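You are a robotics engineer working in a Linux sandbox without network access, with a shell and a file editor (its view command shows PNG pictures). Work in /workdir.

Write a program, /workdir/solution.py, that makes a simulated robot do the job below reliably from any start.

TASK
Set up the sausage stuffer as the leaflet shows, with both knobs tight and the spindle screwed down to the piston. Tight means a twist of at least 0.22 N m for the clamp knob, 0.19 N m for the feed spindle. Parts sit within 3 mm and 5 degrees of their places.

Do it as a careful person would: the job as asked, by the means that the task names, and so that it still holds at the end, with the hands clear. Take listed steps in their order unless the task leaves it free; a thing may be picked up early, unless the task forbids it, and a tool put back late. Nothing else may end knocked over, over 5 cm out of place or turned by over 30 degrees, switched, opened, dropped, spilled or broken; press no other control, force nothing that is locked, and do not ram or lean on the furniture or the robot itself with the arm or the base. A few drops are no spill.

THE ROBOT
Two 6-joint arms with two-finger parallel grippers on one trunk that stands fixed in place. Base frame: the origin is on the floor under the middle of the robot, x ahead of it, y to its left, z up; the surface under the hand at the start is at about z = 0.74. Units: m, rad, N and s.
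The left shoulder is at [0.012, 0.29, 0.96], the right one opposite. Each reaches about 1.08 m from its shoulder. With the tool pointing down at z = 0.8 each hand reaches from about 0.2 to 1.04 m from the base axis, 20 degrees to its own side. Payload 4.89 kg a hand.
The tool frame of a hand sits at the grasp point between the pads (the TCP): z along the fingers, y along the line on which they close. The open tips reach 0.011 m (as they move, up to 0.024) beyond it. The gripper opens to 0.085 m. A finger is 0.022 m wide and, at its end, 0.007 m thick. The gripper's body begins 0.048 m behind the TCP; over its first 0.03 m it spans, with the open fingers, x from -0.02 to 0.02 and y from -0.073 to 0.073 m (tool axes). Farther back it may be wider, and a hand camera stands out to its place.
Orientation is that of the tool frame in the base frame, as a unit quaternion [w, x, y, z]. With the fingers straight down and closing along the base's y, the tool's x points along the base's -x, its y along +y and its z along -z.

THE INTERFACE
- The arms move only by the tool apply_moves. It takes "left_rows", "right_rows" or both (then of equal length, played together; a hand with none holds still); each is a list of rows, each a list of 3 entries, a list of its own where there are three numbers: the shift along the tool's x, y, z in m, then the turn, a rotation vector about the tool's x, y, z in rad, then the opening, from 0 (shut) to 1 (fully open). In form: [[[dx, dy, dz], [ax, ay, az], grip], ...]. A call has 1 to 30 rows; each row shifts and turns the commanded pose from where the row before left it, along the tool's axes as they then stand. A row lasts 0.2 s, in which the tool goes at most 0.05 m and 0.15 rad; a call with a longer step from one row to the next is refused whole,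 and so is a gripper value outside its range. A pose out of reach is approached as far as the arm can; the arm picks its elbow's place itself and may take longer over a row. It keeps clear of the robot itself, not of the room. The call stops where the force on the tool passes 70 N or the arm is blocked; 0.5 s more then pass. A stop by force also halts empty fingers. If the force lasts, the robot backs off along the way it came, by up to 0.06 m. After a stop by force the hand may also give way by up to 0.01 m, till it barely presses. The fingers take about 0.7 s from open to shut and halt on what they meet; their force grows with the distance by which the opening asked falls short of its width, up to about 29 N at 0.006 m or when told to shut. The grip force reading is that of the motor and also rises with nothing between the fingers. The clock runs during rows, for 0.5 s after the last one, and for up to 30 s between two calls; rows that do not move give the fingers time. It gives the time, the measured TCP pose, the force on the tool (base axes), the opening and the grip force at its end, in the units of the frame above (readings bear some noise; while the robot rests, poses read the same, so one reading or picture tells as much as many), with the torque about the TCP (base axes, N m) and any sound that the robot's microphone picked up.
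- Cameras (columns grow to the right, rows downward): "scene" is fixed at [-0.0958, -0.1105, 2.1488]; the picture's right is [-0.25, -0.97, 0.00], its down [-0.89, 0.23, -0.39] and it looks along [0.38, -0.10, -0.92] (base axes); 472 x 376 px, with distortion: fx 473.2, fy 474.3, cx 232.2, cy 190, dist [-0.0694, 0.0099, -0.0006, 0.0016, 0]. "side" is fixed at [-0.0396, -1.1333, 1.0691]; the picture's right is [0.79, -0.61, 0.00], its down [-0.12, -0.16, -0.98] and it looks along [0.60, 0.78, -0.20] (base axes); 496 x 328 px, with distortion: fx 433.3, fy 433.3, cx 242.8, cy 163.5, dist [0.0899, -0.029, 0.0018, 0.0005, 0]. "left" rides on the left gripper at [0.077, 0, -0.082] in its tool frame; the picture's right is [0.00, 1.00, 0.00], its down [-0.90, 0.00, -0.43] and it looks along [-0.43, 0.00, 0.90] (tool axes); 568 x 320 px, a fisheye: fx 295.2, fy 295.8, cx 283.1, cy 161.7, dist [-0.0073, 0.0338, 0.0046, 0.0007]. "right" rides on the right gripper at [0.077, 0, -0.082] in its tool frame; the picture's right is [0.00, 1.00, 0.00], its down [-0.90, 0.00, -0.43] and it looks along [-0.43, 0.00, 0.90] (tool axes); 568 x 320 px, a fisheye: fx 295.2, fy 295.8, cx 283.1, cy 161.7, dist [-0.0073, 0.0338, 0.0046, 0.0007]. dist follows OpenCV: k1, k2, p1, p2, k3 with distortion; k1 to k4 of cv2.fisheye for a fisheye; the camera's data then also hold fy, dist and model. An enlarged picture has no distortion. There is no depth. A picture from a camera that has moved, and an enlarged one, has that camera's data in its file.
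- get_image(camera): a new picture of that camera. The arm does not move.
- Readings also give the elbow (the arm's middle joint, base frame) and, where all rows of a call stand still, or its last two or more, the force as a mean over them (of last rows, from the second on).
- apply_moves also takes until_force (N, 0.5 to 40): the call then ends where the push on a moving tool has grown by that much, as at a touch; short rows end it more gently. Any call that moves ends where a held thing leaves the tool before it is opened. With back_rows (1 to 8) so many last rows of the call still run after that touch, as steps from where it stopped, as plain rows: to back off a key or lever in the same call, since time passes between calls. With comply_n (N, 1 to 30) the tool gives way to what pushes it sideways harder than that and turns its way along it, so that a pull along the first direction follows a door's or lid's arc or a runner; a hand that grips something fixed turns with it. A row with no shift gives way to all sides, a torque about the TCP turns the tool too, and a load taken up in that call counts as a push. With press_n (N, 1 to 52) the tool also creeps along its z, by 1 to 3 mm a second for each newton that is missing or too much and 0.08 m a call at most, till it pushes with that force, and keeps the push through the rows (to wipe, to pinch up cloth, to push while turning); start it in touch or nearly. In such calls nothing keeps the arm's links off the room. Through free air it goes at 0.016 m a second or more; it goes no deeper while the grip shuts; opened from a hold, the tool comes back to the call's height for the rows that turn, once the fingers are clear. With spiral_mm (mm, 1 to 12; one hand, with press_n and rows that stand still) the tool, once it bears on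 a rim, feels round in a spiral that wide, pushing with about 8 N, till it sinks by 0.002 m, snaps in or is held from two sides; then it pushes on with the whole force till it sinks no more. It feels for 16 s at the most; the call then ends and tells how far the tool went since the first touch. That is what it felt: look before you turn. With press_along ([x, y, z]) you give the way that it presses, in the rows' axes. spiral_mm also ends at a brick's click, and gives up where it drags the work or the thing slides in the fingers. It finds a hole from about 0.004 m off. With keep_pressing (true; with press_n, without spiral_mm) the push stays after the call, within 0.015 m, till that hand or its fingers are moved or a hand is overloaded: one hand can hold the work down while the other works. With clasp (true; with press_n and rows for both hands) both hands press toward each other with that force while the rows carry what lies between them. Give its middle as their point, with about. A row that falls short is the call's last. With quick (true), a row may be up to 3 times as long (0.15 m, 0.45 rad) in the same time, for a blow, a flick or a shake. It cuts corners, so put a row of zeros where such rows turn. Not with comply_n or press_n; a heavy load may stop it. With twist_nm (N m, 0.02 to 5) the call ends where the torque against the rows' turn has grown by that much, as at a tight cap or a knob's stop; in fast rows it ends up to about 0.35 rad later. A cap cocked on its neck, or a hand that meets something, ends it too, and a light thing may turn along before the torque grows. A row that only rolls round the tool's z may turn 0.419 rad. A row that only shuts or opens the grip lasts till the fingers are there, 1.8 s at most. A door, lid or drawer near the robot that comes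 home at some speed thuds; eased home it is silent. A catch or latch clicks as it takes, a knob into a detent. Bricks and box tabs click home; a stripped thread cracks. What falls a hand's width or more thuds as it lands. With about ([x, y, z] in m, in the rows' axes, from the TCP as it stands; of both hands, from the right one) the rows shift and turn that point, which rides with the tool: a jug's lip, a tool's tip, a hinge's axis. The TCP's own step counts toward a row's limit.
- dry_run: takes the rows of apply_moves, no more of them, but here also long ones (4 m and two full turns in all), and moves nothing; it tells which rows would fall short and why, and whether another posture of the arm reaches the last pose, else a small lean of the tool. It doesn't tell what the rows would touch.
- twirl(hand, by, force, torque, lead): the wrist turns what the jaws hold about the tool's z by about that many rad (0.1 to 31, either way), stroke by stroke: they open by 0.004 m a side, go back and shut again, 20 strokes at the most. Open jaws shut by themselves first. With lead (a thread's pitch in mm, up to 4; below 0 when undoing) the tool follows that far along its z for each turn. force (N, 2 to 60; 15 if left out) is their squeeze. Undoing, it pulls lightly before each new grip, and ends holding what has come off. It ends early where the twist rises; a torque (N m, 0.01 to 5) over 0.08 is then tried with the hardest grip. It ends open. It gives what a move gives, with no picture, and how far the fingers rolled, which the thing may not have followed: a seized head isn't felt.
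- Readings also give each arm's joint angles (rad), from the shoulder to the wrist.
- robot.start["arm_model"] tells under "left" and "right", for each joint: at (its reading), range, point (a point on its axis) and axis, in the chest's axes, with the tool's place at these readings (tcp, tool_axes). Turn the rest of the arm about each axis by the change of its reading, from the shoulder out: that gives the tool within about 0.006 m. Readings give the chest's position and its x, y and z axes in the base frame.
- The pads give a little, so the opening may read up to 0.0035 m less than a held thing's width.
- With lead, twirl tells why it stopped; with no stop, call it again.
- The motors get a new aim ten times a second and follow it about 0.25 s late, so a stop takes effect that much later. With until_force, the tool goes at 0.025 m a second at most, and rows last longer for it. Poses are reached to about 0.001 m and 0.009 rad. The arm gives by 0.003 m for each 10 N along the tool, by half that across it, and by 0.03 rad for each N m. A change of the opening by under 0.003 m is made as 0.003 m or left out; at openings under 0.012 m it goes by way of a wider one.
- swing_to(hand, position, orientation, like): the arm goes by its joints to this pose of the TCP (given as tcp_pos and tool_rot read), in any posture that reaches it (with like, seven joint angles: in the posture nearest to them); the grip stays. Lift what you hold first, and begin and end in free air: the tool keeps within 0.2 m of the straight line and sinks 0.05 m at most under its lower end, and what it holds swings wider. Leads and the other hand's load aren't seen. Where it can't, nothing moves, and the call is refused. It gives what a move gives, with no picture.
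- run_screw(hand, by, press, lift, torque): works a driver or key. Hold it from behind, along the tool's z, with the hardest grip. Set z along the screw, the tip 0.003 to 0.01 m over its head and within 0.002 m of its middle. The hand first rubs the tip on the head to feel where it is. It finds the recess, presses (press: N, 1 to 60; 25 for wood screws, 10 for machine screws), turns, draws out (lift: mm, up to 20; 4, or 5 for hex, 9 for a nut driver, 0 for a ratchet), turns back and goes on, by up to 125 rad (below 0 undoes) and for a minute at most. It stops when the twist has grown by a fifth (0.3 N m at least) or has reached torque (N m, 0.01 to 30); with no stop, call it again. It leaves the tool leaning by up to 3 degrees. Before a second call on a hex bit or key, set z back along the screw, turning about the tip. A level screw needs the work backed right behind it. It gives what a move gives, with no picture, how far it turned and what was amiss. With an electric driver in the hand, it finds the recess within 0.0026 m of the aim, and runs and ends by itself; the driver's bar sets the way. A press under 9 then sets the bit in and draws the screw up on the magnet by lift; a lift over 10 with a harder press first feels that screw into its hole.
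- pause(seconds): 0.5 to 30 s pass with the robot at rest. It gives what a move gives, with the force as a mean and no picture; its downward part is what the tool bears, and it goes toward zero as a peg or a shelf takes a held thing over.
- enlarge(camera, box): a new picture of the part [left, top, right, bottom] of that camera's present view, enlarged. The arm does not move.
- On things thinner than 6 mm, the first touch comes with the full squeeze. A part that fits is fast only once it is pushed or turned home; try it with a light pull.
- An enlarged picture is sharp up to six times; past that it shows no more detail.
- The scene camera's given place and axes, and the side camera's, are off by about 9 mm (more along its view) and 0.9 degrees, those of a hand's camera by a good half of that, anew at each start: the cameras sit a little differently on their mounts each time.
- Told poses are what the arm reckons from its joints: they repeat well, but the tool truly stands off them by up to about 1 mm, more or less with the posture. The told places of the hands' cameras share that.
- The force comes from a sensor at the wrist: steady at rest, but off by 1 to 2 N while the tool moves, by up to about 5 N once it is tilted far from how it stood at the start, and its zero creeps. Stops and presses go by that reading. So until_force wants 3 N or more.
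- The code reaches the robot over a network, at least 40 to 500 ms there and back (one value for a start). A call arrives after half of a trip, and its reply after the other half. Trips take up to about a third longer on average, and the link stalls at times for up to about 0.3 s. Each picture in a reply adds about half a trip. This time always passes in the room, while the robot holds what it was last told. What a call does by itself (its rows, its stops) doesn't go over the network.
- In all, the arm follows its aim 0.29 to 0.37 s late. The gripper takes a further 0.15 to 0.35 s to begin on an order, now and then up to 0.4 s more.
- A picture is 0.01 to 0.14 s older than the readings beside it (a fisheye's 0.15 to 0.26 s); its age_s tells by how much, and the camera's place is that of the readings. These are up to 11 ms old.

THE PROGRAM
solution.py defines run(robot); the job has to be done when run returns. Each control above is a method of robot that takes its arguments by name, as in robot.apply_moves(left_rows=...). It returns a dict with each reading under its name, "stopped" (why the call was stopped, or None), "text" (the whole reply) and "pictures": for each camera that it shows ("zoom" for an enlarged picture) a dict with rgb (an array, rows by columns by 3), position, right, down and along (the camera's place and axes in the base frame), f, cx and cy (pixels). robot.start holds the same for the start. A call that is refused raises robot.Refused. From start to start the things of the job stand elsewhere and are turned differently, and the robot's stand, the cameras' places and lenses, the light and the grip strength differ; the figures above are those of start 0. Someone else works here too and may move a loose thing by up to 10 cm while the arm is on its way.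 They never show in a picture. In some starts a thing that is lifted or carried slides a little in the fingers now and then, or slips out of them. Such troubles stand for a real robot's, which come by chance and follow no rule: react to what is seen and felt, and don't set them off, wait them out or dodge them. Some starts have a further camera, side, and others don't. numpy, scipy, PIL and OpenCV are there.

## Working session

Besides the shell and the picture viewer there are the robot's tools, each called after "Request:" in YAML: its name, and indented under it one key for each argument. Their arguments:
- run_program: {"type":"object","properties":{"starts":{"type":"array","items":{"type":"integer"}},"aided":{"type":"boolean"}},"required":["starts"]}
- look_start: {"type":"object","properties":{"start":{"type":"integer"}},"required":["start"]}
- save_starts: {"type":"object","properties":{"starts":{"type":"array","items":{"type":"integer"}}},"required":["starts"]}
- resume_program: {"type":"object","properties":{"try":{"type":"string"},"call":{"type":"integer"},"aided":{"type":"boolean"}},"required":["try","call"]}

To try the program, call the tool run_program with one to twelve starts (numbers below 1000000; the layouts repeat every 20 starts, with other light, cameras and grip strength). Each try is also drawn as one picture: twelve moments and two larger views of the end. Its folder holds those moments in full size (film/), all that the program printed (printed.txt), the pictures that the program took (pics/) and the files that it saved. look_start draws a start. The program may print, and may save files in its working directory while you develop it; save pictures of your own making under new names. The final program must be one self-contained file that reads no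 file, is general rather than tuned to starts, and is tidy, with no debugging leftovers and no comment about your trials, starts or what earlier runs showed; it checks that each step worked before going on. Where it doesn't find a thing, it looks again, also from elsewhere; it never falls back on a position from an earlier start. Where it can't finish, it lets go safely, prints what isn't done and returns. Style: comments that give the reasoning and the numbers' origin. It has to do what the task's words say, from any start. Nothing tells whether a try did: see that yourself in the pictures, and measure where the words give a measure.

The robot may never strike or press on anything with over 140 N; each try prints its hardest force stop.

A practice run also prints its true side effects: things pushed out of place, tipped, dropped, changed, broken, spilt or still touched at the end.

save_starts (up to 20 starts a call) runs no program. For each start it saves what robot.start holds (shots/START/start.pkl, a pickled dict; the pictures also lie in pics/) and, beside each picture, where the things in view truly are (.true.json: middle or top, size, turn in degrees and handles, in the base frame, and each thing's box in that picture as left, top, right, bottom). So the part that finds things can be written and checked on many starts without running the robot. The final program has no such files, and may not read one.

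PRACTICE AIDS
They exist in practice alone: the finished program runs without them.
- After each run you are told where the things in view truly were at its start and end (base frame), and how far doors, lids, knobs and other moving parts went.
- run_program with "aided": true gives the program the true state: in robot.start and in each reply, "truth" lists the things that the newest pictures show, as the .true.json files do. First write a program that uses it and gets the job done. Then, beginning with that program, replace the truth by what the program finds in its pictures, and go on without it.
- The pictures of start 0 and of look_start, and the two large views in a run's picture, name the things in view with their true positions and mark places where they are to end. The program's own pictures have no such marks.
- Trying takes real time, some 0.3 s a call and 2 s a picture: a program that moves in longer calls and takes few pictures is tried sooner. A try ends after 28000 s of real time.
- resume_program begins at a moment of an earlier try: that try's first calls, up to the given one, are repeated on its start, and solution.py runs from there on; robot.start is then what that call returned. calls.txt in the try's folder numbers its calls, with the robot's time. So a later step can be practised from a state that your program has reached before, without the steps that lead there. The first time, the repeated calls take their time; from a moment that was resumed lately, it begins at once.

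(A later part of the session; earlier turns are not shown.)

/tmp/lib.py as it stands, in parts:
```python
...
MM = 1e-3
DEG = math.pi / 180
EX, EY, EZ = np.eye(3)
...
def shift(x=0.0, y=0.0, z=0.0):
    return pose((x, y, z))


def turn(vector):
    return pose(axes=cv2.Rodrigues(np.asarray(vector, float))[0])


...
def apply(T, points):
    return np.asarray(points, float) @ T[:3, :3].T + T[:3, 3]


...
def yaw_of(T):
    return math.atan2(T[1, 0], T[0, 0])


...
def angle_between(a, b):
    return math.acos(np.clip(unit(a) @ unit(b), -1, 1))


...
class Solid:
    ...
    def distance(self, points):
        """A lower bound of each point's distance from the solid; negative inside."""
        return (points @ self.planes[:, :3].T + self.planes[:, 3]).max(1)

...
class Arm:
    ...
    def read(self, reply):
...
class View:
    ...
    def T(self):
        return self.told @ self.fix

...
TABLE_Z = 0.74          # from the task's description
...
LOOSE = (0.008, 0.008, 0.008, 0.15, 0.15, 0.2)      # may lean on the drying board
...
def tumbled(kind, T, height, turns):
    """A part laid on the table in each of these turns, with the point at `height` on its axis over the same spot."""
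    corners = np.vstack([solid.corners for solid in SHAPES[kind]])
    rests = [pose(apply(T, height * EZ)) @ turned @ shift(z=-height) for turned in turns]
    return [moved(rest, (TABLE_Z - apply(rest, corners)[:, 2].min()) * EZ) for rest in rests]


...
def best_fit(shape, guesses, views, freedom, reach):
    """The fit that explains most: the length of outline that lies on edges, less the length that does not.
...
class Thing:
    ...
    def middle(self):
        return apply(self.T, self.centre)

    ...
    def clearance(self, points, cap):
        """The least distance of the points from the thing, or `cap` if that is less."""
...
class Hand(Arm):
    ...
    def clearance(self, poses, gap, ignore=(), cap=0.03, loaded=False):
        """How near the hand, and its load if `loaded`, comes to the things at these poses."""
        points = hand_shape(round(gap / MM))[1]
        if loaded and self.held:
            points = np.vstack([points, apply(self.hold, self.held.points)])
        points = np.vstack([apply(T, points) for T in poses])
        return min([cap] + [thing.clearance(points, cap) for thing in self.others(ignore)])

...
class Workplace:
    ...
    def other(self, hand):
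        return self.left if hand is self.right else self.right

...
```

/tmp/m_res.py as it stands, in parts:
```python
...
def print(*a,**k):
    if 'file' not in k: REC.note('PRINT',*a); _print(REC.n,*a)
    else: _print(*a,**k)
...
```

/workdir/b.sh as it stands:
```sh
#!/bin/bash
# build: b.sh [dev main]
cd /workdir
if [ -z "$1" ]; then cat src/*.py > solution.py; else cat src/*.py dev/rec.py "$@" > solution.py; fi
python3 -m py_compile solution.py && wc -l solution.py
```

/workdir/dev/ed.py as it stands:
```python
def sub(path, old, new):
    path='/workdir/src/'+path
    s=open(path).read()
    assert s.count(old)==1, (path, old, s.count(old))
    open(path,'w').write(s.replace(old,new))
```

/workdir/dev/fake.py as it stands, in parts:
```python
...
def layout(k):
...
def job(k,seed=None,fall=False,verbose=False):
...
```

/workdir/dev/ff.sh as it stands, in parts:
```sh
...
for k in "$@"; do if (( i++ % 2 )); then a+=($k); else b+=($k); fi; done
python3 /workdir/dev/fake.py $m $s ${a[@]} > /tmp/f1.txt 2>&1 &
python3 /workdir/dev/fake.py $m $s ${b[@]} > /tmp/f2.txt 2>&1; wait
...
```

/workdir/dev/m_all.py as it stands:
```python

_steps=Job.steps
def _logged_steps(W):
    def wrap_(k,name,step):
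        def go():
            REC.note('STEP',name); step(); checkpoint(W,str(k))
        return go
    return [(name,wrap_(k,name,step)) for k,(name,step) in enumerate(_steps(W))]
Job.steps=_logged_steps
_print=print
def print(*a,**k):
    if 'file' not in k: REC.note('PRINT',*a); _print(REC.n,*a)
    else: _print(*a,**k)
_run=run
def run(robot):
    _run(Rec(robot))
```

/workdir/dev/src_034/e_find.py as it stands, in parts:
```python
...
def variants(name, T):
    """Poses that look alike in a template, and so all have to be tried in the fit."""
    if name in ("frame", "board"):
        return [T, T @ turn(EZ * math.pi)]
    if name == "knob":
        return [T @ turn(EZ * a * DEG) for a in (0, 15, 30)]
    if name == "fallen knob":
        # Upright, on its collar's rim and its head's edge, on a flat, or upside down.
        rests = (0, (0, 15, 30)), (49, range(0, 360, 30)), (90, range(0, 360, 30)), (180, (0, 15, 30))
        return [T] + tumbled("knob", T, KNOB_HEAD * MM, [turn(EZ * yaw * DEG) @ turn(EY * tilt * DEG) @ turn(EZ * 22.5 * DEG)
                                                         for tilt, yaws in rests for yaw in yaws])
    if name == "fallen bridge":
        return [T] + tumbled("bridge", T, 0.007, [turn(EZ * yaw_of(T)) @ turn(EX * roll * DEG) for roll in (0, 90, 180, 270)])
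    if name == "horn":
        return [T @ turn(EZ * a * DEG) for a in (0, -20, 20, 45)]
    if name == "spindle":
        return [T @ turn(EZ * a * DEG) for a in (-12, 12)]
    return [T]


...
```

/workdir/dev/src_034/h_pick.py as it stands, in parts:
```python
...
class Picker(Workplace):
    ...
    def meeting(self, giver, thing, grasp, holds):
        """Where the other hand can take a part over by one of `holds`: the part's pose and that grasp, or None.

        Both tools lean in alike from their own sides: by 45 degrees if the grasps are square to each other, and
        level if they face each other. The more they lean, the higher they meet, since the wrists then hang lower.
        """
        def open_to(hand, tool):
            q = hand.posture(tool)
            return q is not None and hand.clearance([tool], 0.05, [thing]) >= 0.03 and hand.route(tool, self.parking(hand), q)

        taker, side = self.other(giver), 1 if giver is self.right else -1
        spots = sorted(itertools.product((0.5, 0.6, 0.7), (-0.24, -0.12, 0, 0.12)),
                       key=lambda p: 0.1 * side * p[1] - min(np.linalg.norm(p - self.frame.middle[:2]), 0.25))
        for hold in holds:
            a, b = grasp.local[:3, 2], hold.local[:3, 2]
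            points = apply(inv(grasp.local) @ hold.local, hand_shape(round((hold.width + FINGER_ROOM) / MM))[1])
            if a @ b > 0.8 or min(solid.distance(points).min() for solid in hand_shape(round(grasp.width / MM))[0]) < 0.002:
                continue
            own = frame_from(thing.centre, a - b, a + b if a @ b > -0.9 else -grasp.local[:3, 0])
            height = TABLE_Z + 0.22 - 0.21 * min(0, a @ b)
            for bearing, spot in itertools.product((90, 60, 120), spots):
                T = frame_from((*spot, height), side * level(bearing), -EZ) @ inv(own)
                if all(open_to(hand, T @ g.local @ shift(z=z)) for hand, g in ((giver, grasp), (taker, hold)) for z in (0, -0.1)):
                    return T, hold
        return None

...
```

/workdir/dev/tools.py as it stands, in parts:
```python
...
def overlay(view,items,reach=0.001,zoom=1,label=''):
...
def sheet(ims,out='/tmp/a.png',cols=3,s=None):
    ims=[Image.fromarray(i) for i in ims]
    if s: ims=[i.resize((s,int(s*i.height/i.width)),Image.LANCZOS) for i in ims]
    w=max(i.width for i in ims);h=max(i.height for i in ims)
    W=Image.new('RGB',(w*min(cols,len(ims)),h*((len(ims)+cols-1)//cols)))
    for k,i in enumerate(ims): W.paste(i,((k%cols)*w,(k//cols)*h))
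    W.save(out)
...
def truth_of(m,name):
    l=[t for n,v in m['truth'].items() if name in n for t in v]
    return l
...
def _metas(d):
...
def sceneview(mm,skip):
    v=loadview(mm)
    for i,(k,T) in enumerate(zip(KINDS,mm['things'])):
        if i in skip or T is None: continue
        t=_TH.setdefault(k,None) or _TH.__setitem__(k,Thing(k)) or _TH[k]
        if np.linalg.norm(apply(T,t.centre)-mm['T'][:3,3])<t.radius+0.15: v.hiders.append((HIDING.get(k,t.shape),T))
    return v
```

```bash
cd /workdir && sed -n 60,140p dev/tools.py; cat dev/hold_eval.py | head -40; cat dev/ed.py; cat dev/fake.py
```

```text
            r0=res(x); return np.column_stack([(res(x+0.05*e)-r0)/0.05 for e in np.eye(n)])
        r=least_squares(res,np.zeros(n),jac,loss='cauchy',f_scale=max(0.5,rc*0.6),max_nfev=4)
        dims,poses=unpack(r.x)
    print('median res',np.median(np.abs(r.fun)),'n',len(r.fun)); print({k:round(float(v),2) for k,v in dims.items()})
    return dims,poses
def show(T): return np.r_[T[:3,3]*1000,rotvec(T)/DEG]

def tablecol(pics):
    X,Y=np.meshgrid(np.linspace(.45,.95,50),np.linspace(-.55,.45,100)); P=np.stack([X,Y,X*0+.74],-1).reshape(-1,3); c=[]
    for v in map(View,pics):
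        px=v.project(P); px=px[v.holds(px)]; c.append(v.colours(px[None])[0])
    return np.median(np.vstack(c),0)
def truepose(t):
    return np.array(t['centre'])
KINDS=("frame", "board", "barrel", "bridge", "piston", "horn", "spindle", "knob", "knob", "leaflet")
def metas(run):
    d=sorted(glob.glob(f'/workdir/runs/{run}*'))[-1]; out={}; files={}
    for f in sorted(glob.glob(d+'/pics/*zoom.json')):
        j=json.load(open(f)); files.setdefault((tuple(np.round(j['position'],4)),round(j['cx'],1),round(j['cy'],1)),[]).append(f)
    with open(d+'/views.pkl','rb') as f:
        while True:
            try: m=pickle.load(f)
            except EOFError: break
            l=files.get(m['key'],[]); m['file']=l.pop(0) if l else None; out[m['n']]=m
    return out
def loadview(m):
    d=json.load(open(m['file'])); d['rgb']=np.array(Image.open(m['file'][:-4]+'png').convert('RGB'))
    return View(d,m['told'],m['fix'],[(hand_shape(round(m['gap']/MM))[0][:-1],m['T'])],m['tc'])
def runviews(run,ck='0'):
    """all views of a run, with the calibrated fix and normalised colours"""
    d=sorted(glob.glob(f'/workdir/runs/{run}*'))[-1]
    m=metas(run); st=pickle.load(open(f'{d}/ck_{ck}.pkl','rb')); H=dict(zip(('left','right'),st['hands'])); vs={}
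    for k in sorted(m):
        if m[k]['file'] is None: continue
        mm=dict(m[k]); h=H[mm['side']]
        if (mm['tc']==1).all(): mm['tc']=h['table_colour']
        mm['fix']=h['fix']; vs[k]=loadview(mm); vs[k].k=k; vs[k].meta=mm
    return vs,st
def truth_of(m,name):
    l=[t for n,v in m['truth'].items() if name in n for t in v]
    return l
def holdviews(kind,runs):
    """(run, n, meta, view with hiders, hold after) of all measure_hold pictures of a kind"""
    out=[]
    for d in sorted(sum((glob.glob(f'/workdir/runs/{p}*') for p in runs),[])):
        run=d.split('/')[-1]; m=None; step=''
        for l in open(d+'/log.txt'):
            if 'STEP' in l: step=l
            if 'measure_hold' in l and kind in step:
                n=int(l.split()[2]); m=m or _metas(d)
                out.append((run,n,m[n]))
    return out
def _metas(d):
    out={}; files={}
    for f in sorted(glob.glob(d+'/pics/*zoom.json')):
        j=json.load(open(f)); files.setdefault((tuple(np.round(j['position'],4)),round(j['cx'],1),round(j['cy'],1)),[]).append(f)
    with open(d+'/views.pkl','rb') as f:
        while True:
            try: m=pickle.load(f)
            except EOFError: break
            l=files.get(m['key'],[]); m['file']=l.pop(0) if l else None; out[m['n']]=m
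    return out
_TH={}
def sceneview(mm,skip):
    v=loadview(mm)
    for i,(k,T) in enumerate(zip(KINDS,mm['things'])):
        if i in skip or T is None: continue
        t=_TH.setdefault(k,None) or _TH.__setitem__(k,Thing(k)) or _TH[k]
        if np.linalg.norm(apply(T,t.centre)-mm['T'][:3,3])<t.radius+0.15: v.hiders.append((HIDING.get(k,t.shape),T))
    return v
exec(open('/workdir/dev/tools.py').read())
import time
IDX={'horn':5,'barrel':2,'piston':4,'bridge':3,'spindle':6}
def cases(kind,runs=('027','028')):
    out=[]
    for d in sorted(sum((glob.glob(f'/workdir/runs/{p}_*') for p in runs),[])):
        m=None; step=''
        for l in open(d+'/log.txt'):
            if 'STEP' in l: step=l
            if 'measure_hold' in l and kind in step:
                n=int(l.split()[2]); m=m or _metas(d); mm=m[n]
                if mm['file'] is None: continue
                out+=[] if out and out[-1][1]==n else [(d.split('/')[-1],n,mm,step,float(l.split()[4]))]
    return out
def prep(kind,mm,step):
    i=IDX.get(kind) or (7 if 'first' in step else 8)
    v=sceneview(mm,[i]); return v
def true_c(kind,mm):
    T=mm['T']@mm['hold']; c=apply(T,_TH.setdefault(kind,None).centre if _TH.get(kind) else Thing(kind).centre)
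    l=truth_of(mm,kind)
    l=[t for t in l if 'centre' in t]
    if not l: return None,None
    t=min(l,key=lambda t:np.linalg.norm(t['centre']-c)); return np.array(t['centre']),t.get('tilt',0)
def freedom_of(kind,hold,y=0.002):
    f=np.r_[0.004,y,0.004,0.02,0.1,0.02]
    if kind in('horn','spindle'): f[3+np.abs(hold[:3,2]).argmax()]=0.15
    return f
def shape_of(kind,hold): return SPINDLE_FROM_ABOVE if kind=='spindle' and hold[2,2]<-0.8 else SHAPES[kind]
SL=[np.eye(4),shift(z=0.004),shift(x=0.004),shift(x=-0.004),turn(EY*8*DEG),turn(-EY*8*DEG)]
if __name__=='__main__':
    kind=sys.argv[1]; th=Thing(kind); rows=[]
    for run,n,mm,step,sh in cases(kind):
        v=prep(kind,mm,step); hold=mm['hold']; sp=placed(shape_of(kind,hold),hold); tc,tilt=true_c(kind,mm)
        if tc is None: continue
        o=[]
        for y,gs in((0.002,SL[:1]),(0.002,SL),(0.0007,SL)):
            T,s=best_fit(sp,[mm['T']@g for g in gs],[v],freedom_of(kind,hold,y),0.004)
            P=T@hold if s>0.5 else mm['T']@hold
            e=(apply(P,th.centre)-tc)/MM; o.append((s,*(mm['T'][:3,:3].T@e),angle_between(P[:3,2],EZ)/DEG-tilt))
        rows.append(o); o=np.array(o)
def sub(path, old, new):
    path='/workdir/src/'+path
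    s=open(path).read()
    assert s.count(old)==1, (path, old, s.count(old))
    open(path,'w').write(s.replace(old,new))
"""Kinematic stand-in: tests planning only (no pictures, no contact)."""
exec(open('/workdir/dev/tools.py').read())
import time,traceback
class Fake:
    class Refused(Exception): pass
    def __init__(s,start):
        s.start=start; s.state=dict(start); s.arms={k:Arm(s,k) for k in('left','right')}; s.width={}; s.n=0; s.W=None; s.least=1
    def dry_run(s,**k): return {'text':''}
    def apply_moves(s,left_rows=None,right_rows=None,**o):
        side='left' if left_rows else 'right'; a=s.arms[side]; s.n+=1
        for d,r,g in left_rows or right_rows:
            assert np.linalg.norm(d)<=0.0501 and (np.linalg.norm(r)<=0.1501 or np.linalg.norm(r[:2])<1e-3),(d,r)
            a.T=a.T@pose(d)@turn(r); q=a.joints.solve(a.T,a.q); assert q is not None and (q>a.joints.low-.021).all() and (q<a.joints.high+.021).all(),'unreachable row'; a.q=q
        full=np.zeros(7); full[a.joints.used]=a.q
        s.state.update({f'{side}_tcp_pos':a.T[:3,3].tolist(),f'{side}_tool_rot':np.roll(Rotation.from_matrix(a.T[:3,:3]).as_quat(),1),
            f'{side}_joint angles':full,f'{side}_finger_gap':g*MAX_GAP if g>0 else s.width[side],'stopped':'touch' if o.get('until_force')==4 else None})
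        return s.state
_take=Hand.take
def take(h,thing,g): h.robot.width[h.side]=g.width; h.robot.log.append(f'{h.side[0]}:{thing.kind}'); _take(h,thing,g)
Hand.take=take
Hand.measure_hold=lambda h:1.0
_lg=Hand.let_go
def let_go(h):
    t=h.held; _lg(h)
    if not any(o.held is t for o in h.robot.W.hands):
        low=apply(t.T,t.points)[:,2].min()
        if low<TABLE_Z: t.T=moved(t.T,EZ*(TABLE_Z-low)); h.robot.log.append('down')
Hand.let_go=let_go
class FJob(Job):
    def check(s,hand,thing,reach,earlier=()): return [1]
    def search(s,*a): pass
    def survey(s): pass
    def sight_frame(s,h): pass
    def place(s,thing,seat):
        targets=[s.frame.T@T for T in seat.poses]; hand=s.bring(thing,targets)
        t=s.seatings(hand,thing,hand.grasp,targets)
        if not t: raise Failed('no seating')
        g=t[0]@inv(hand.hold); hand.travel([moved(g,EZ*(seat.entry+0.012))]); hand.move(g)
        if thing.kind in THREADS:
            hand.play(s.screw_rows(hand,ROLL_LIMIT-hand.roll,ROW_TURN))
            hand.move(moved(hand.T,EZ*(TABLE_Z+THREADS[thing.kind].home-(hand.T@hand.hold)[2,3])))
        hand.let_go(); s.fitted.append(thing)
def layout(k):
    f=sorted(glob.glob(f'/workdir/runs/*_start{k}/ck_0.pkl'))
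    f=[x for x in f if '/024' in x or '/02'>x[13:16] or True][-1]
    st=pickle.load(open(f,'rb')); R=Fake(st['start']); W=FJob(R); R.W=W; R.log=[]
    W.table=Solid(pickle.load(open('/workdir/dev/tables.pkl','rb')).get(k,st['table']))
    for t,T in zip(W.things,st['T']): t.T=T
    for t in W.parts:
        t.T=moved(t.T,EZ*(TABLE_Z-apply(t.T,t.points)[:,2].min()))
        while W.board.clearance(apply(t.T,t.points),0.01)<0: t.T=moved(t.T,EZ*0.0005)
    for h in W.hands: h.move(tool_down((*h.position[:2],SURVEY_HEIGHT),math.pi))
    return W
def shove(W,t,rng,fall):
    for _ in range(300):
        T=upright(np.r_[t.middle[:2]+rng.uniform(-.08,.08,2),TABLE_Z],rng.uniform(-np.pi,np.pi) if fall else 0)
        if t.kind=='knob' and fall: v=variants('fallen knob',T); T=v[rng.choice([1,4+rng.integers(12),16+rng.integers(12),28+rng.integers(3)])]
        elif t.kind=='bridge' and fall: T=variants('fallen bridge',T)[rng.choice([2,3,4])]
        else:
            R=pose(axes=t.T[:3,:3]); R=T@R; T=moved(R,np.r_[T[:2,3]-apply(R,t.centre)[:2],TABLE_Z-apply(R,t.points)[:,2].min()])
        p=apply(T,t.points)
        if all(o.clearance(p,0.01)>(0.001 if fall else 0.008) for o in W.things if o is not t) and W.table.distance(p.mean(0)[None])[0]<0.01:
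            t.T=T; t.fallen=fall; return
def job(k,seed=None,fall=False,verbose=False):
    W=layout(k); rng=np.random.default_rng(seed); t0=time.time(); out=[]
    steps=[(W.horn,SEATS['horn']),(W.barrel,SEATS['barrel']),(W.piston,SEATS['piston']),(W.bridge,SEATS['bridge']),*zip(W.knobs,KNOB_SEATS),(W.spindle,SEATS['spindle'])]
    W.set_up_frame(); out+=W.robot.log
    for t,seat in steps:
        if seed is not None: shove(W,t,rng,fall)
        n=len(W.robot.log); T0=t.T; t1=time.time()
        try: W.place(t,seat); ok=True
        except Failed as e:
            ok=False; out.append(f'FAIL[{t.kind} at {np.round(apply(T0,t.centre),3)} tilt {angle_between(T0[:3,2],EZ)/DEG:.0f} fr {np.round(apply(inv(W.frame.T)@T0,t.centre)[:2],3)}: {e}]')
            if verbose: traceback.print_exc(); return W
            for h in W.hands: h.held=None; h.aim_gap(MAX_GAP); h.play([h.row()])
            t.T=W.frame.T@seat.poses[0]; W.fitted.append(t)
        l=W.robot.log[n:]
        if len(l)>(2 if t is W.spindle else 1) or time.time()-t1>15: out.append(','.join(l)+(f'<{angle_between(T0[:3,2],EZ)/DEG:.0f}>' if t.kind in('knob','bridge') else '')+f'({time.time()-t1:.0f}s)')
    for h in W.hands: W.park(h)
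    print(k,seed,f'{time.time()-t0:.0f}s',' '.join(out),flush=True)
if __name__=='__main__':
    mode=sys.argv[1]
    for k in map(int,sys.argv[3:]):
        try: job(k,None if mode=='n' else int(sys.argv[2])*100+k,mode=='f')
        except Exception as e: print(k,'CRASH',repr(e),traceback.format_exc().splitlines()[-5:])
```

```bash
cd /workdir && cat > /tmp/t1.py <<'F'
exec(open('/workdir/dev/tools.py').read())
import time
m=_metas('/workdir/runs/036_start87')
br=Thing('bridge'); br.fallen=True
def var(T,shifts):
    return [T]+[P for x in shifts for P in tumbled("bridge", T@shift(x=x), 0.007, [turn(EZ * yaw_of(T)) @ turn(EX * roll * DEG) for roll in (0, 90, 180, 270)])]
ims=[]
for n in (257,266,272,300,303,309,333):
    mm=m[n]; v=sceneview(mm,[3]); T=mm['things'][3]
    t=truth_of(mm,'bridge')
    t=[x for x in t if 'centre' in x]
    for shifts in ((0,),(0,.025,-.025,.05,-.05)):
        t0=time.time()
        P,s=best_fit(br.shape,var(T,shifts),[v],LOOSE,0.012)
        print(n,len(shifts),round(s,2),np.round(apply(P,br.centre),3),round(angle_between(P[:3,2],EZ)/DEG),[ (x['centre'],x.get('tilt')) for x in t][:1],round(time.time()-t0,1))
    ims.append(overlay(v,[(br.shape,P)],label=f'{n} {s:.2f}'))
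sheet(ims[:6],s=520)
F
python3 /tmp/t1.py
```

```text
257 1 0.62 [0.682 0.101 0.74 ] 173 [([0.695, 0.116, 0.762], 180)] 0.4
257 5 0.98 [0.696 0.116 0.761] 180 [([0.695, 0.116, 0.762], 180)] 1.7
266 1 0.43 [0.653 0.116 0.756] 97 [([0.695, 0.116, 0.762], 180)] 0.4
266 5 0.73 [0.696 0.115 0.76 ] 178 [([0.695, 0.116, 0.762], 180)] 1.6
272 1 0.42 [0.659 0.105 0.751] 177 [([0.695, 0.116, 0.762], 180)] 0.4
272 5 0.72 [0.696 0.115 0.76 ] 1 [([0.695, 0.116, 0.762], 180)] 1.5
300 1 0.5 [0.675 0.109 0.754] 172 [([0.695, 0.116, 0.762], 180)] 0.4
300 5 0.99 [0.696 0.116 0.761] 180 [([0.695, 0.116, 0.762], 180)] 1.4
303 1 0.62 [0.682 0.101 0.74 ] 172 [([0.695, 0.116, 0.762], 180)] 0.4
303 5 0.99 [0.696 0.116 0.761] 180 [([0.695, 0.116, 0.762], 180)] 1.7
309 1 0.43 [0.662 0.106 0.751] 177 [([0.695, 0.116, 0.762], 180)] 0.4
309 5 0.8 [0.696 0.115 0.76 ] 179 [([0.695, 0.116, 0.762], 180)] 1.6
333 1 0.44 [0.653 0.116 0.756] 97 [([0.695, 0.116, 0.762], 180)] 0.4
333 5 0.75 [0.696 0.116 0.76 ] 179 [([0.695, 0.116, 0.762], 180)] 1.5
```

```bash
cd /workdir && cp -r src dev/src_036 && python3 - <<'F'
exec(open('/workdir/dev/ed.py').read())
sub('e_find.py','''        return [T] + tumbled("bridge", T, 0.007, [turn(EZ * yaw_of(T)) @ turn(EX * roll * DEG) for roll in (0, 90, 180, 270)])
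''','''        # On any of its four long faces. Where one end lies on the red plate, the template does not tell where it ends.
        turns = [turn(EZ * yaw_of(T)) @ turn(EX * roll * DEG) for roll in (0, 90, 180, 270)]
        return [T] + [rest for x in (0, 25, -25, 50, -50) for rest in tumbled("bridge", T @ shift(x=x * MM), 0.007, turns)]
''')
F
sed -i 's/^Hand.measure_hold=lambda h:1.0/Hand.measure_hold=lambda h,least_share=0.5:1.0/' dev/fake.py
cat > /tmp/t2.py <<'F'
import sys
sys.argv=['x']
src=open('/workdir/dev/fake.py').read().replace("if __name__=='__main__':","if False:")
exec(src)
for k in range(20):
    W=layout(k)
    d=[round(float(W.table.distance(np.array([[x,y,0.74]]))[0]),2) for x in (0.5,0.6,0.7) for y in (-0.24,0.12)]
    print(k,np.round(W.frame.T[:2,3],2),'leaflet',np.round(W.leaflet.T[:2,3],2),'spindle',np.round(W.spindle.middle[:2],2),d)
F
python3 /tmp/t2.py
```

```text
0 [ 0.48 -0.25] leaflet [ 0.64 -0.6 ] spindle [ 0.35 -0.43] [-0.21, -0.22, -0.31, -0.31, -0.21, -0.21]
1 [0.61 0.09] leaflet [ 0.78 -0.24] spindle [ 0.39 -0.38] [-0.16, -0.16, -0.26, -0.26, -0.17, -0.24]
2 [0.61 0.13] leaflet [ 0.89 -0.27] spindle [ 0.71 -0.09] [-0.07, -0.07, -0.17, -0.17, -0.26, -0.27]
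3 [0.62 0.06] leaflet [ 0.9  -0.32] spindle [ 0.61 -0.09] [-0.09, -0.08, -0.19, -0.18, -0.29, -0.28]
4 [0.81 0.01] leaflet [ 0.92 -0.35] spindle [ 0.56 -0.03] [-0.02, -0.02, -0.12, -0.12, -0.22, -0.22]
5 [ 0.72 -0.  ] leaflet [ 0.9  -0.24] spindle [ 0.65 -0.35] [-0.02, -0.02, -0.12, -0.12, -0.22, -0.22]
6 [0.56 0.06] leaflet [ 0.93 -0.18] spindle [ 0.77 -0.08] [-0.01, -0.01, -0.11, -0.11, -0.21, -0.21]
7 [0.78 0.04] leaflet [ 0.99 -0.25] spindle [ 0.75 -0.18] [0.04, 0.04, -0.06, -0.06, -0.16, -0.16]
8 [ 0.73 -0.02] leaflet [ 0.91 -0.33] spindle [ 0.52 -0.39] [-0.02, -0.02, -0.12, -0.12, -0.22, -0.22]
9 [ 0.61 -0.05] leaflet [ 0.81 -0.49] spindle [ 0.85 -0.12] [-0.02, -0.02, -0.12, -0.12, -0.22, -0.22]
10 [0.44 0.07] leaflet [ 0.78 -0.22] spindle [ 0.64 -0.03] [-0.16, -0.16, -0.24, -0.26, -0.15, -0.25]
11 [ 0.56 -0.01] leaflet [ 0.91 -0.23] spindle [ 0.67 -0.47] [-0.06, -0.07, -0.16, -0.17, -0.26, -0.27]
12 [0.71 0.14] leaflet [ 0.81 -0.24] spindle [0.45 0.05] [-0.12, -0.12, -0.22, -0.22, -0.19, -0.28]
13 [ 0.78 -0.01] leaflet [ 0.84 -0.42] spindle [ 0.75 -0.27] [-0.01, -0.01, -0.11, -0.11, -0.21, -0.21]
14 [ 0.67 -0.02] leaflet [ 0.91 -0.4 ] spindle [ 0.74 -0.34] [0.03, 0.03, -0.07, -0.07, -0.17, -0.17]
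15 [0.68 0.01] leaflet [ 0.9  -0.33] spindle [ 0.77 -0.31] [-0.01, -0.01, -0.11, -0.11, -0.21, -0.21]
16 [0.64 0.02] leaflet [ 0.98 -0.37] spindle [ 0.63 -0.3 ] [0.04, 0.04, -0.06, -0.06, -0.16, -0.16]
17 [ 0.64 -0.02] leaflet [ 0.84 -0.28] spindle [ 0.65 -0.24] [-0.11, -0.11, -0.21, -0.21, -0.24, -0.31]
18 [0.57 0.02] leaflet [ 0.81 -0.2 ] spindle [ 0.58 -0.18] [-0.16, -0.16, -0.26, -0.26, -0.2, -0.25]
19 [0.46 0.01] leaflet [ 0.8  -0.29] spindle [ 0.53 -0.37] [-0.12, -0.12, -0.22, -0.22, -0.2, -0.3]
```

```bash
cd /workdir && cat > /tmp/t3.py <<'F'
import sys
ks=list(map(int,sys.argv[1:]))
src=open('/workdir/dev/fake.py').read().replace("if __name__=='__main__':","if False:")
exec(src)
_ho=Picker.hand_over
def ho(s,giver,T,hold):
    c=apply(T,giver.held.centre)
    s.robot.log.append(f'[{giver.side[0]} {np.round(c,2)} edge {s.table.distance(c[None])[0]:.2f} fr {np.linalg.norm((c-s.frame.middle)[:2]):.2f} leaf {s.leaflet.clearance(c[None],0.5):.2f}]')
    return _ho(s,giver,T,hold)
Picker.hand_over=ho
for k in ks: job(k)
F
export OMP_NUM_THREADS=1 OPENBLAS_NUM_THREADS=1
(python3 /tmp/t3.py 0 2 4 6 8 10 12 14 16 18 > /tmp/b1.txt 2>&1 &  python3 /tmp/t3.py 1 3 5 7 9 11 13 15 17 19 > /tmp/b2.txt 2>&1; wait); cat /tmp/b1.txt /tmp/b2.txt | sort -n | cut -c1-200
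python3 - <<'F'
exec(open('/workdir/dev/ed.py').read())
sub('h_pick.py','''        taker, side = self.other(giver), 1 if giver is self.right else -1
        spots = sorted(itertools.product((0.5, 0.6, 0.7), (-0.24, -0.12, 0, 0.12)),
                       key=lambda p: 0.1 * side * p[1] - min(np.linalg.norm(p - self.frame.middle[:2]), 0.25))
''','''        def safety(spot):
            """A part that slips here should land neither on the frame nor by the table's edge."""
            inside = -self.table.distance(np.array([[*spot, TABLE_Z]]))[0]
            return min(np.linalg.norm(spot - self.frame.middle[:2]), 0.25) + min(inside, 0.06)

        taker, side = self.other(giver), 1 if giver is self.right else -1
        spots = sorted(itertools.product((0.5, 0.6, 0.7), (-0.24, -0.12, 0, 0.12)), key=lambda p: 0.1 * side * p[1] - safety(p))
''')
F
(python3 /tmp/t3.py 0 2 4 6 8 10 12 14 16 18 > /tmp/b1.txt 2>&1 &  python3 /tmp/t3.py 1 3 5 7 9 11 13 15 17 19 > /tmp/b2.txt 2>&1; wait); echo; cat /tmp/b1.txt /tmp/b2.txt | sort -n | cut -c1-200
```

```text
0 None 8s r:barrel down r:spindle,[r [ 0.7  -0.12  0.96] edge -0.21 fr 0.25 leaf 0.27],l:spindle(2s)
1 None 8s r:spindle,[r [ 0.5  -0.24  0.96] edge -0.16 fr 0.35 leaf 0.35],l:spindle(1s)
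2 None 8s r:spindle,[r [ 0.5  -0.24  0.96] edge -0.07 fr 0.39 leaf 0.44],l:spindle(1s)
3 None 9s r:spindle down r:spindle,[r [ 0.5  -0.24  0.96] edge -0.09 fr 0.33 leaf 0.46],l:spindle(1s)
4 None 9s l:frame r:spindle,[r [ 0.5  -0.24  0.96] edge -0.02 fr 0.39 leaf 0.47],l:spindle(1s)
5 None 8s r:spindle,[r [ 0.5  -0.24  0.96] edge -0.02 fr 0.32 leaf 0.45],l:spindle(1s)
6 None 8s r:spindle,[r [ 0.5  -0.24  0.96] edge -0.01 fr 0.30 leaf 0.49],l:spindle(2s)
7 None 15s l:frame r:knob,down,l:knob<0>(7s) r:spindle,[r [ 0.5  -0.24  0.96] edge 0.04 fr 0.38 leaf 0.50],l:spindle(2s)
8 None 10s l:barrel down r:spindle,[r [ 0.5  -0.24  0.96] edge -0.02 fr 0.32 leaf 0.47],l:spindle(1s)
9 None 11s r:spindle,[r [ 0.5  -0.24  0.96] edge -0.02 fr 0.22 leaf 0.38],l:spindle(3s)
10 None 8s r:spindle,[r [ 0.5  -0.24  0.96] edge -0.16 fr 0.31 leaf 0.34],l:spindle(2s)
11 None 12s l:bridge down r:spindle,[r [ 0.7  -0.24  0.96] edge -0.26 fr 0.27 leaf 0.28],l:spindle(5s)
12 None 10s r:spindle,[r [ 0.5  -0.24  0.96] edge -0.12 fr 0.43 leaf 0.37],l:spindle(2s)
13 None 13s l:barrel down r:frame r:spindle,[r [ 0.5  -0.24  0.96] edge -0.01 fr 0.36 leaf 0.40],l:spindle(4s)
14 None 9s r:spindle,[r [ 0.5  -0.24  0.96] edge 0.03 fr 0.28 leaf 0.45],l:spindle(2s)
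15 None 14s r:spindle,[r [ 0.5  -0.24  0.96] edge -0.01 fr 0.31 leaf 0.42],l:spindle(6s)
16 None 8s r:spindle,[r [ 0.5  -0.24  0.96] edge 0.04 fr 0.29 leaf 0.50],l:spindle(2s)
17 None 9s r:spindle,[r [ 0.5  -0.24  0.96] edge -0.11 fr 0.27 leaf 0.40],l:spindle(2s)
18 None 9s l:barrel down r:spindle,[r [ 0.5  -0.24  0.96] edge -0.16 fr 0.27 leaf 0.37],l:spindle(2s)
19 None 8s r:spindle,[r [ 0.5  -0.24  0.96] edge -0.12 fr 0.25 leaf 0.37],l:spindle(1s)

0 None 9s r:barrel down r:spindle,[r [ 0.7  -0.12  0.96] edge -0.21 fr 0.25 leaf 0.27],l:spindle(2s)
1 None 9s r:spindle,[r [ 0.5  -0.24  0.96] edge -0.16 fr 0.35 leaf 0.35],l:spindle(1s)
2 None 9s r:spindle,[r [ 0.5  -0.24  0.96] edge -0.07 fr 0.39 leaf 0.44],l:spindle(2s)
3 None 10s r:spindle down r:spindle,[r [ 0.5  -0.24  0.96] edge -0.09 fr 0.33 leaf 0.46],l:spindle(2s)
4 None 10s l:frame r:spindle,[r [ 0.6  -0.24  0.96] edge -0.12 fr 0.33 leaf 0.38],l:spindle(1s)
5 None 8s r:spindle,[r [ 0.6  -0.24  0.96] edge -0.12 fr 0.26 leaf 0.36],l:spindle(1s)
6 None 8s r:spindle,[r [ 0.6  -0.24  0.96] edge -0.11 fr 0.30 leaf 0.40],l:spindle(2s)
7 None 12s l:frame r:knob,down,l:knob<0>(5s) r:spindle,[r [ 0.6  -0.24  0.96] edge -0.06 fr 0.33 leaf 0.44],l:spindle(2s)
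8 None 8s l:barrel down r:spindle,[r [ 0.6  -0.24  0.96] edge -0.12 fr 0.26 leaf 0.38],l:spindle(1s)
9 None 10s r:spindle,[r [ 0.7  -0.24  0.96] edge -0.22 fr 0.21 leaf 0.20],l:spindle(3s)
10 None 9s r:spindle,[r [ 0.5  -0.24  0.96] edge -0.16 fr 0.31 leaf 0.34],l:spindle(2s)
11 None 13s l:bridge down r:spindle,[r [ 0.7  -0.24  0.96] edge -0.26 fr 0.27 leaf 0.28],l:spindle(6s)
12 None 12s r:spindle,[r [ 0.5  -0.24  0.96] edge -0.12 fr 0.43 leaf 0.37],l:spindle(2s)
13 None 12s l:barrel down r:frame r:spindle,[r [ 0.6  -0.24  0.96] edge -0.11 fr 0.30 leaf 0.31],l:spindle(4s)
14 None 9s r:spindle,[r [ 0.6  -0.24  0.96] edge -0.07 fr 0.23 leaf 0.36],l:spindle(2s)
15 None 13s r:spindle,[r [ 0.6  -0.24  0.96] edge -0.11 fr 0.26 leaf 0.34],l:spindle(6s)
16 None 8s r:spindle,[r [ 0.6  -0.24  0.96] edge -0.06 fr 0.26 leaf 0.42],l:spindle(2s)
17 None 10s r:spindle,[r [ 0.5  -0.24  0.96] edge -0.11 fr 0.27 leaf 0.40],l:spindle(3s)
18 None 10s l:barrel down r:spindle,[r [ 0.5  -0.24  0.96] edge -0.16 fr 0.27 leaf 0.37],l:spindle(2s)
19 None 9s r:spindle,[r [ 0.5  -0.24  0.96] edge -0.12 fr 0.25 leaf 0.37],l:spindle(1s)
```

```bash
cd /workdir && cat src/*.py | awk 'length>120' | wc -l; cat src/*.py | awk 'length>130' | wc -l; grep -n '.\{121,\}' src/*.py | awk -F: '{print $1":"$2" "length($0)-length($1)-length($2)-2}' | tr '\n' ' '; python3 -m pyflakes --version; python3 -m pycodestyle --version; ls; ls shots | head -3; ls shots | wc -l
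```

```text
37
4
src/b0_solid.py:59 126 src/b1_models.py:31 121 src/b1_models.py:58 123 src/b1_models.py:59 126 src/b1_models.py:61 134 src/b1_models.py:73 130 src/b_arm.py:54 122 src/b_arm.py:123 123 src/e_find.py:77 127 src/e_find.py:81 125 src/e_find.py:87 121 src/e_find.py:93 127 src/e_find.py:99 122 src/e_find.py:103 122 src/e_find.py:124 125 src/e_find.py:129 123 src/e_find.py:166 121 src/f_scene.py:61 121 src/f_scene.py:103 121 src/g_job.py:110 128 src/g_job.py:142 122 src/g_job.py:144 128 src/h_pick.py:40 129 src/h_pick.py:44 127 src/h_pick.py:99 127 src/h_pick.py:100 122 src/h_pick.py:172 126 src/h_pick.py:180 128 src/h_pick.py:184 124 src/h_pick.py:190 130 src/h_pick.py:292 122 src/h_pick.py:329 131 src/i_place.py:117 121 src/i_place.py:125 122 src/j_screw.py:38 131 src/j_screw.py:100 124 src/k_run.py:54 131 NOTES.md
__pycache__
b.sh
dev
l.sh
mont.py
pics
runs
shots
solution.py
src
start0
0
1
10
20
python3.13: No module named pyflakes
python3.13: No module named pycodestyle
```

```bash
cd /workdir && ./b.sh dev/m_all.py
```

```text
2000 solution.py
```

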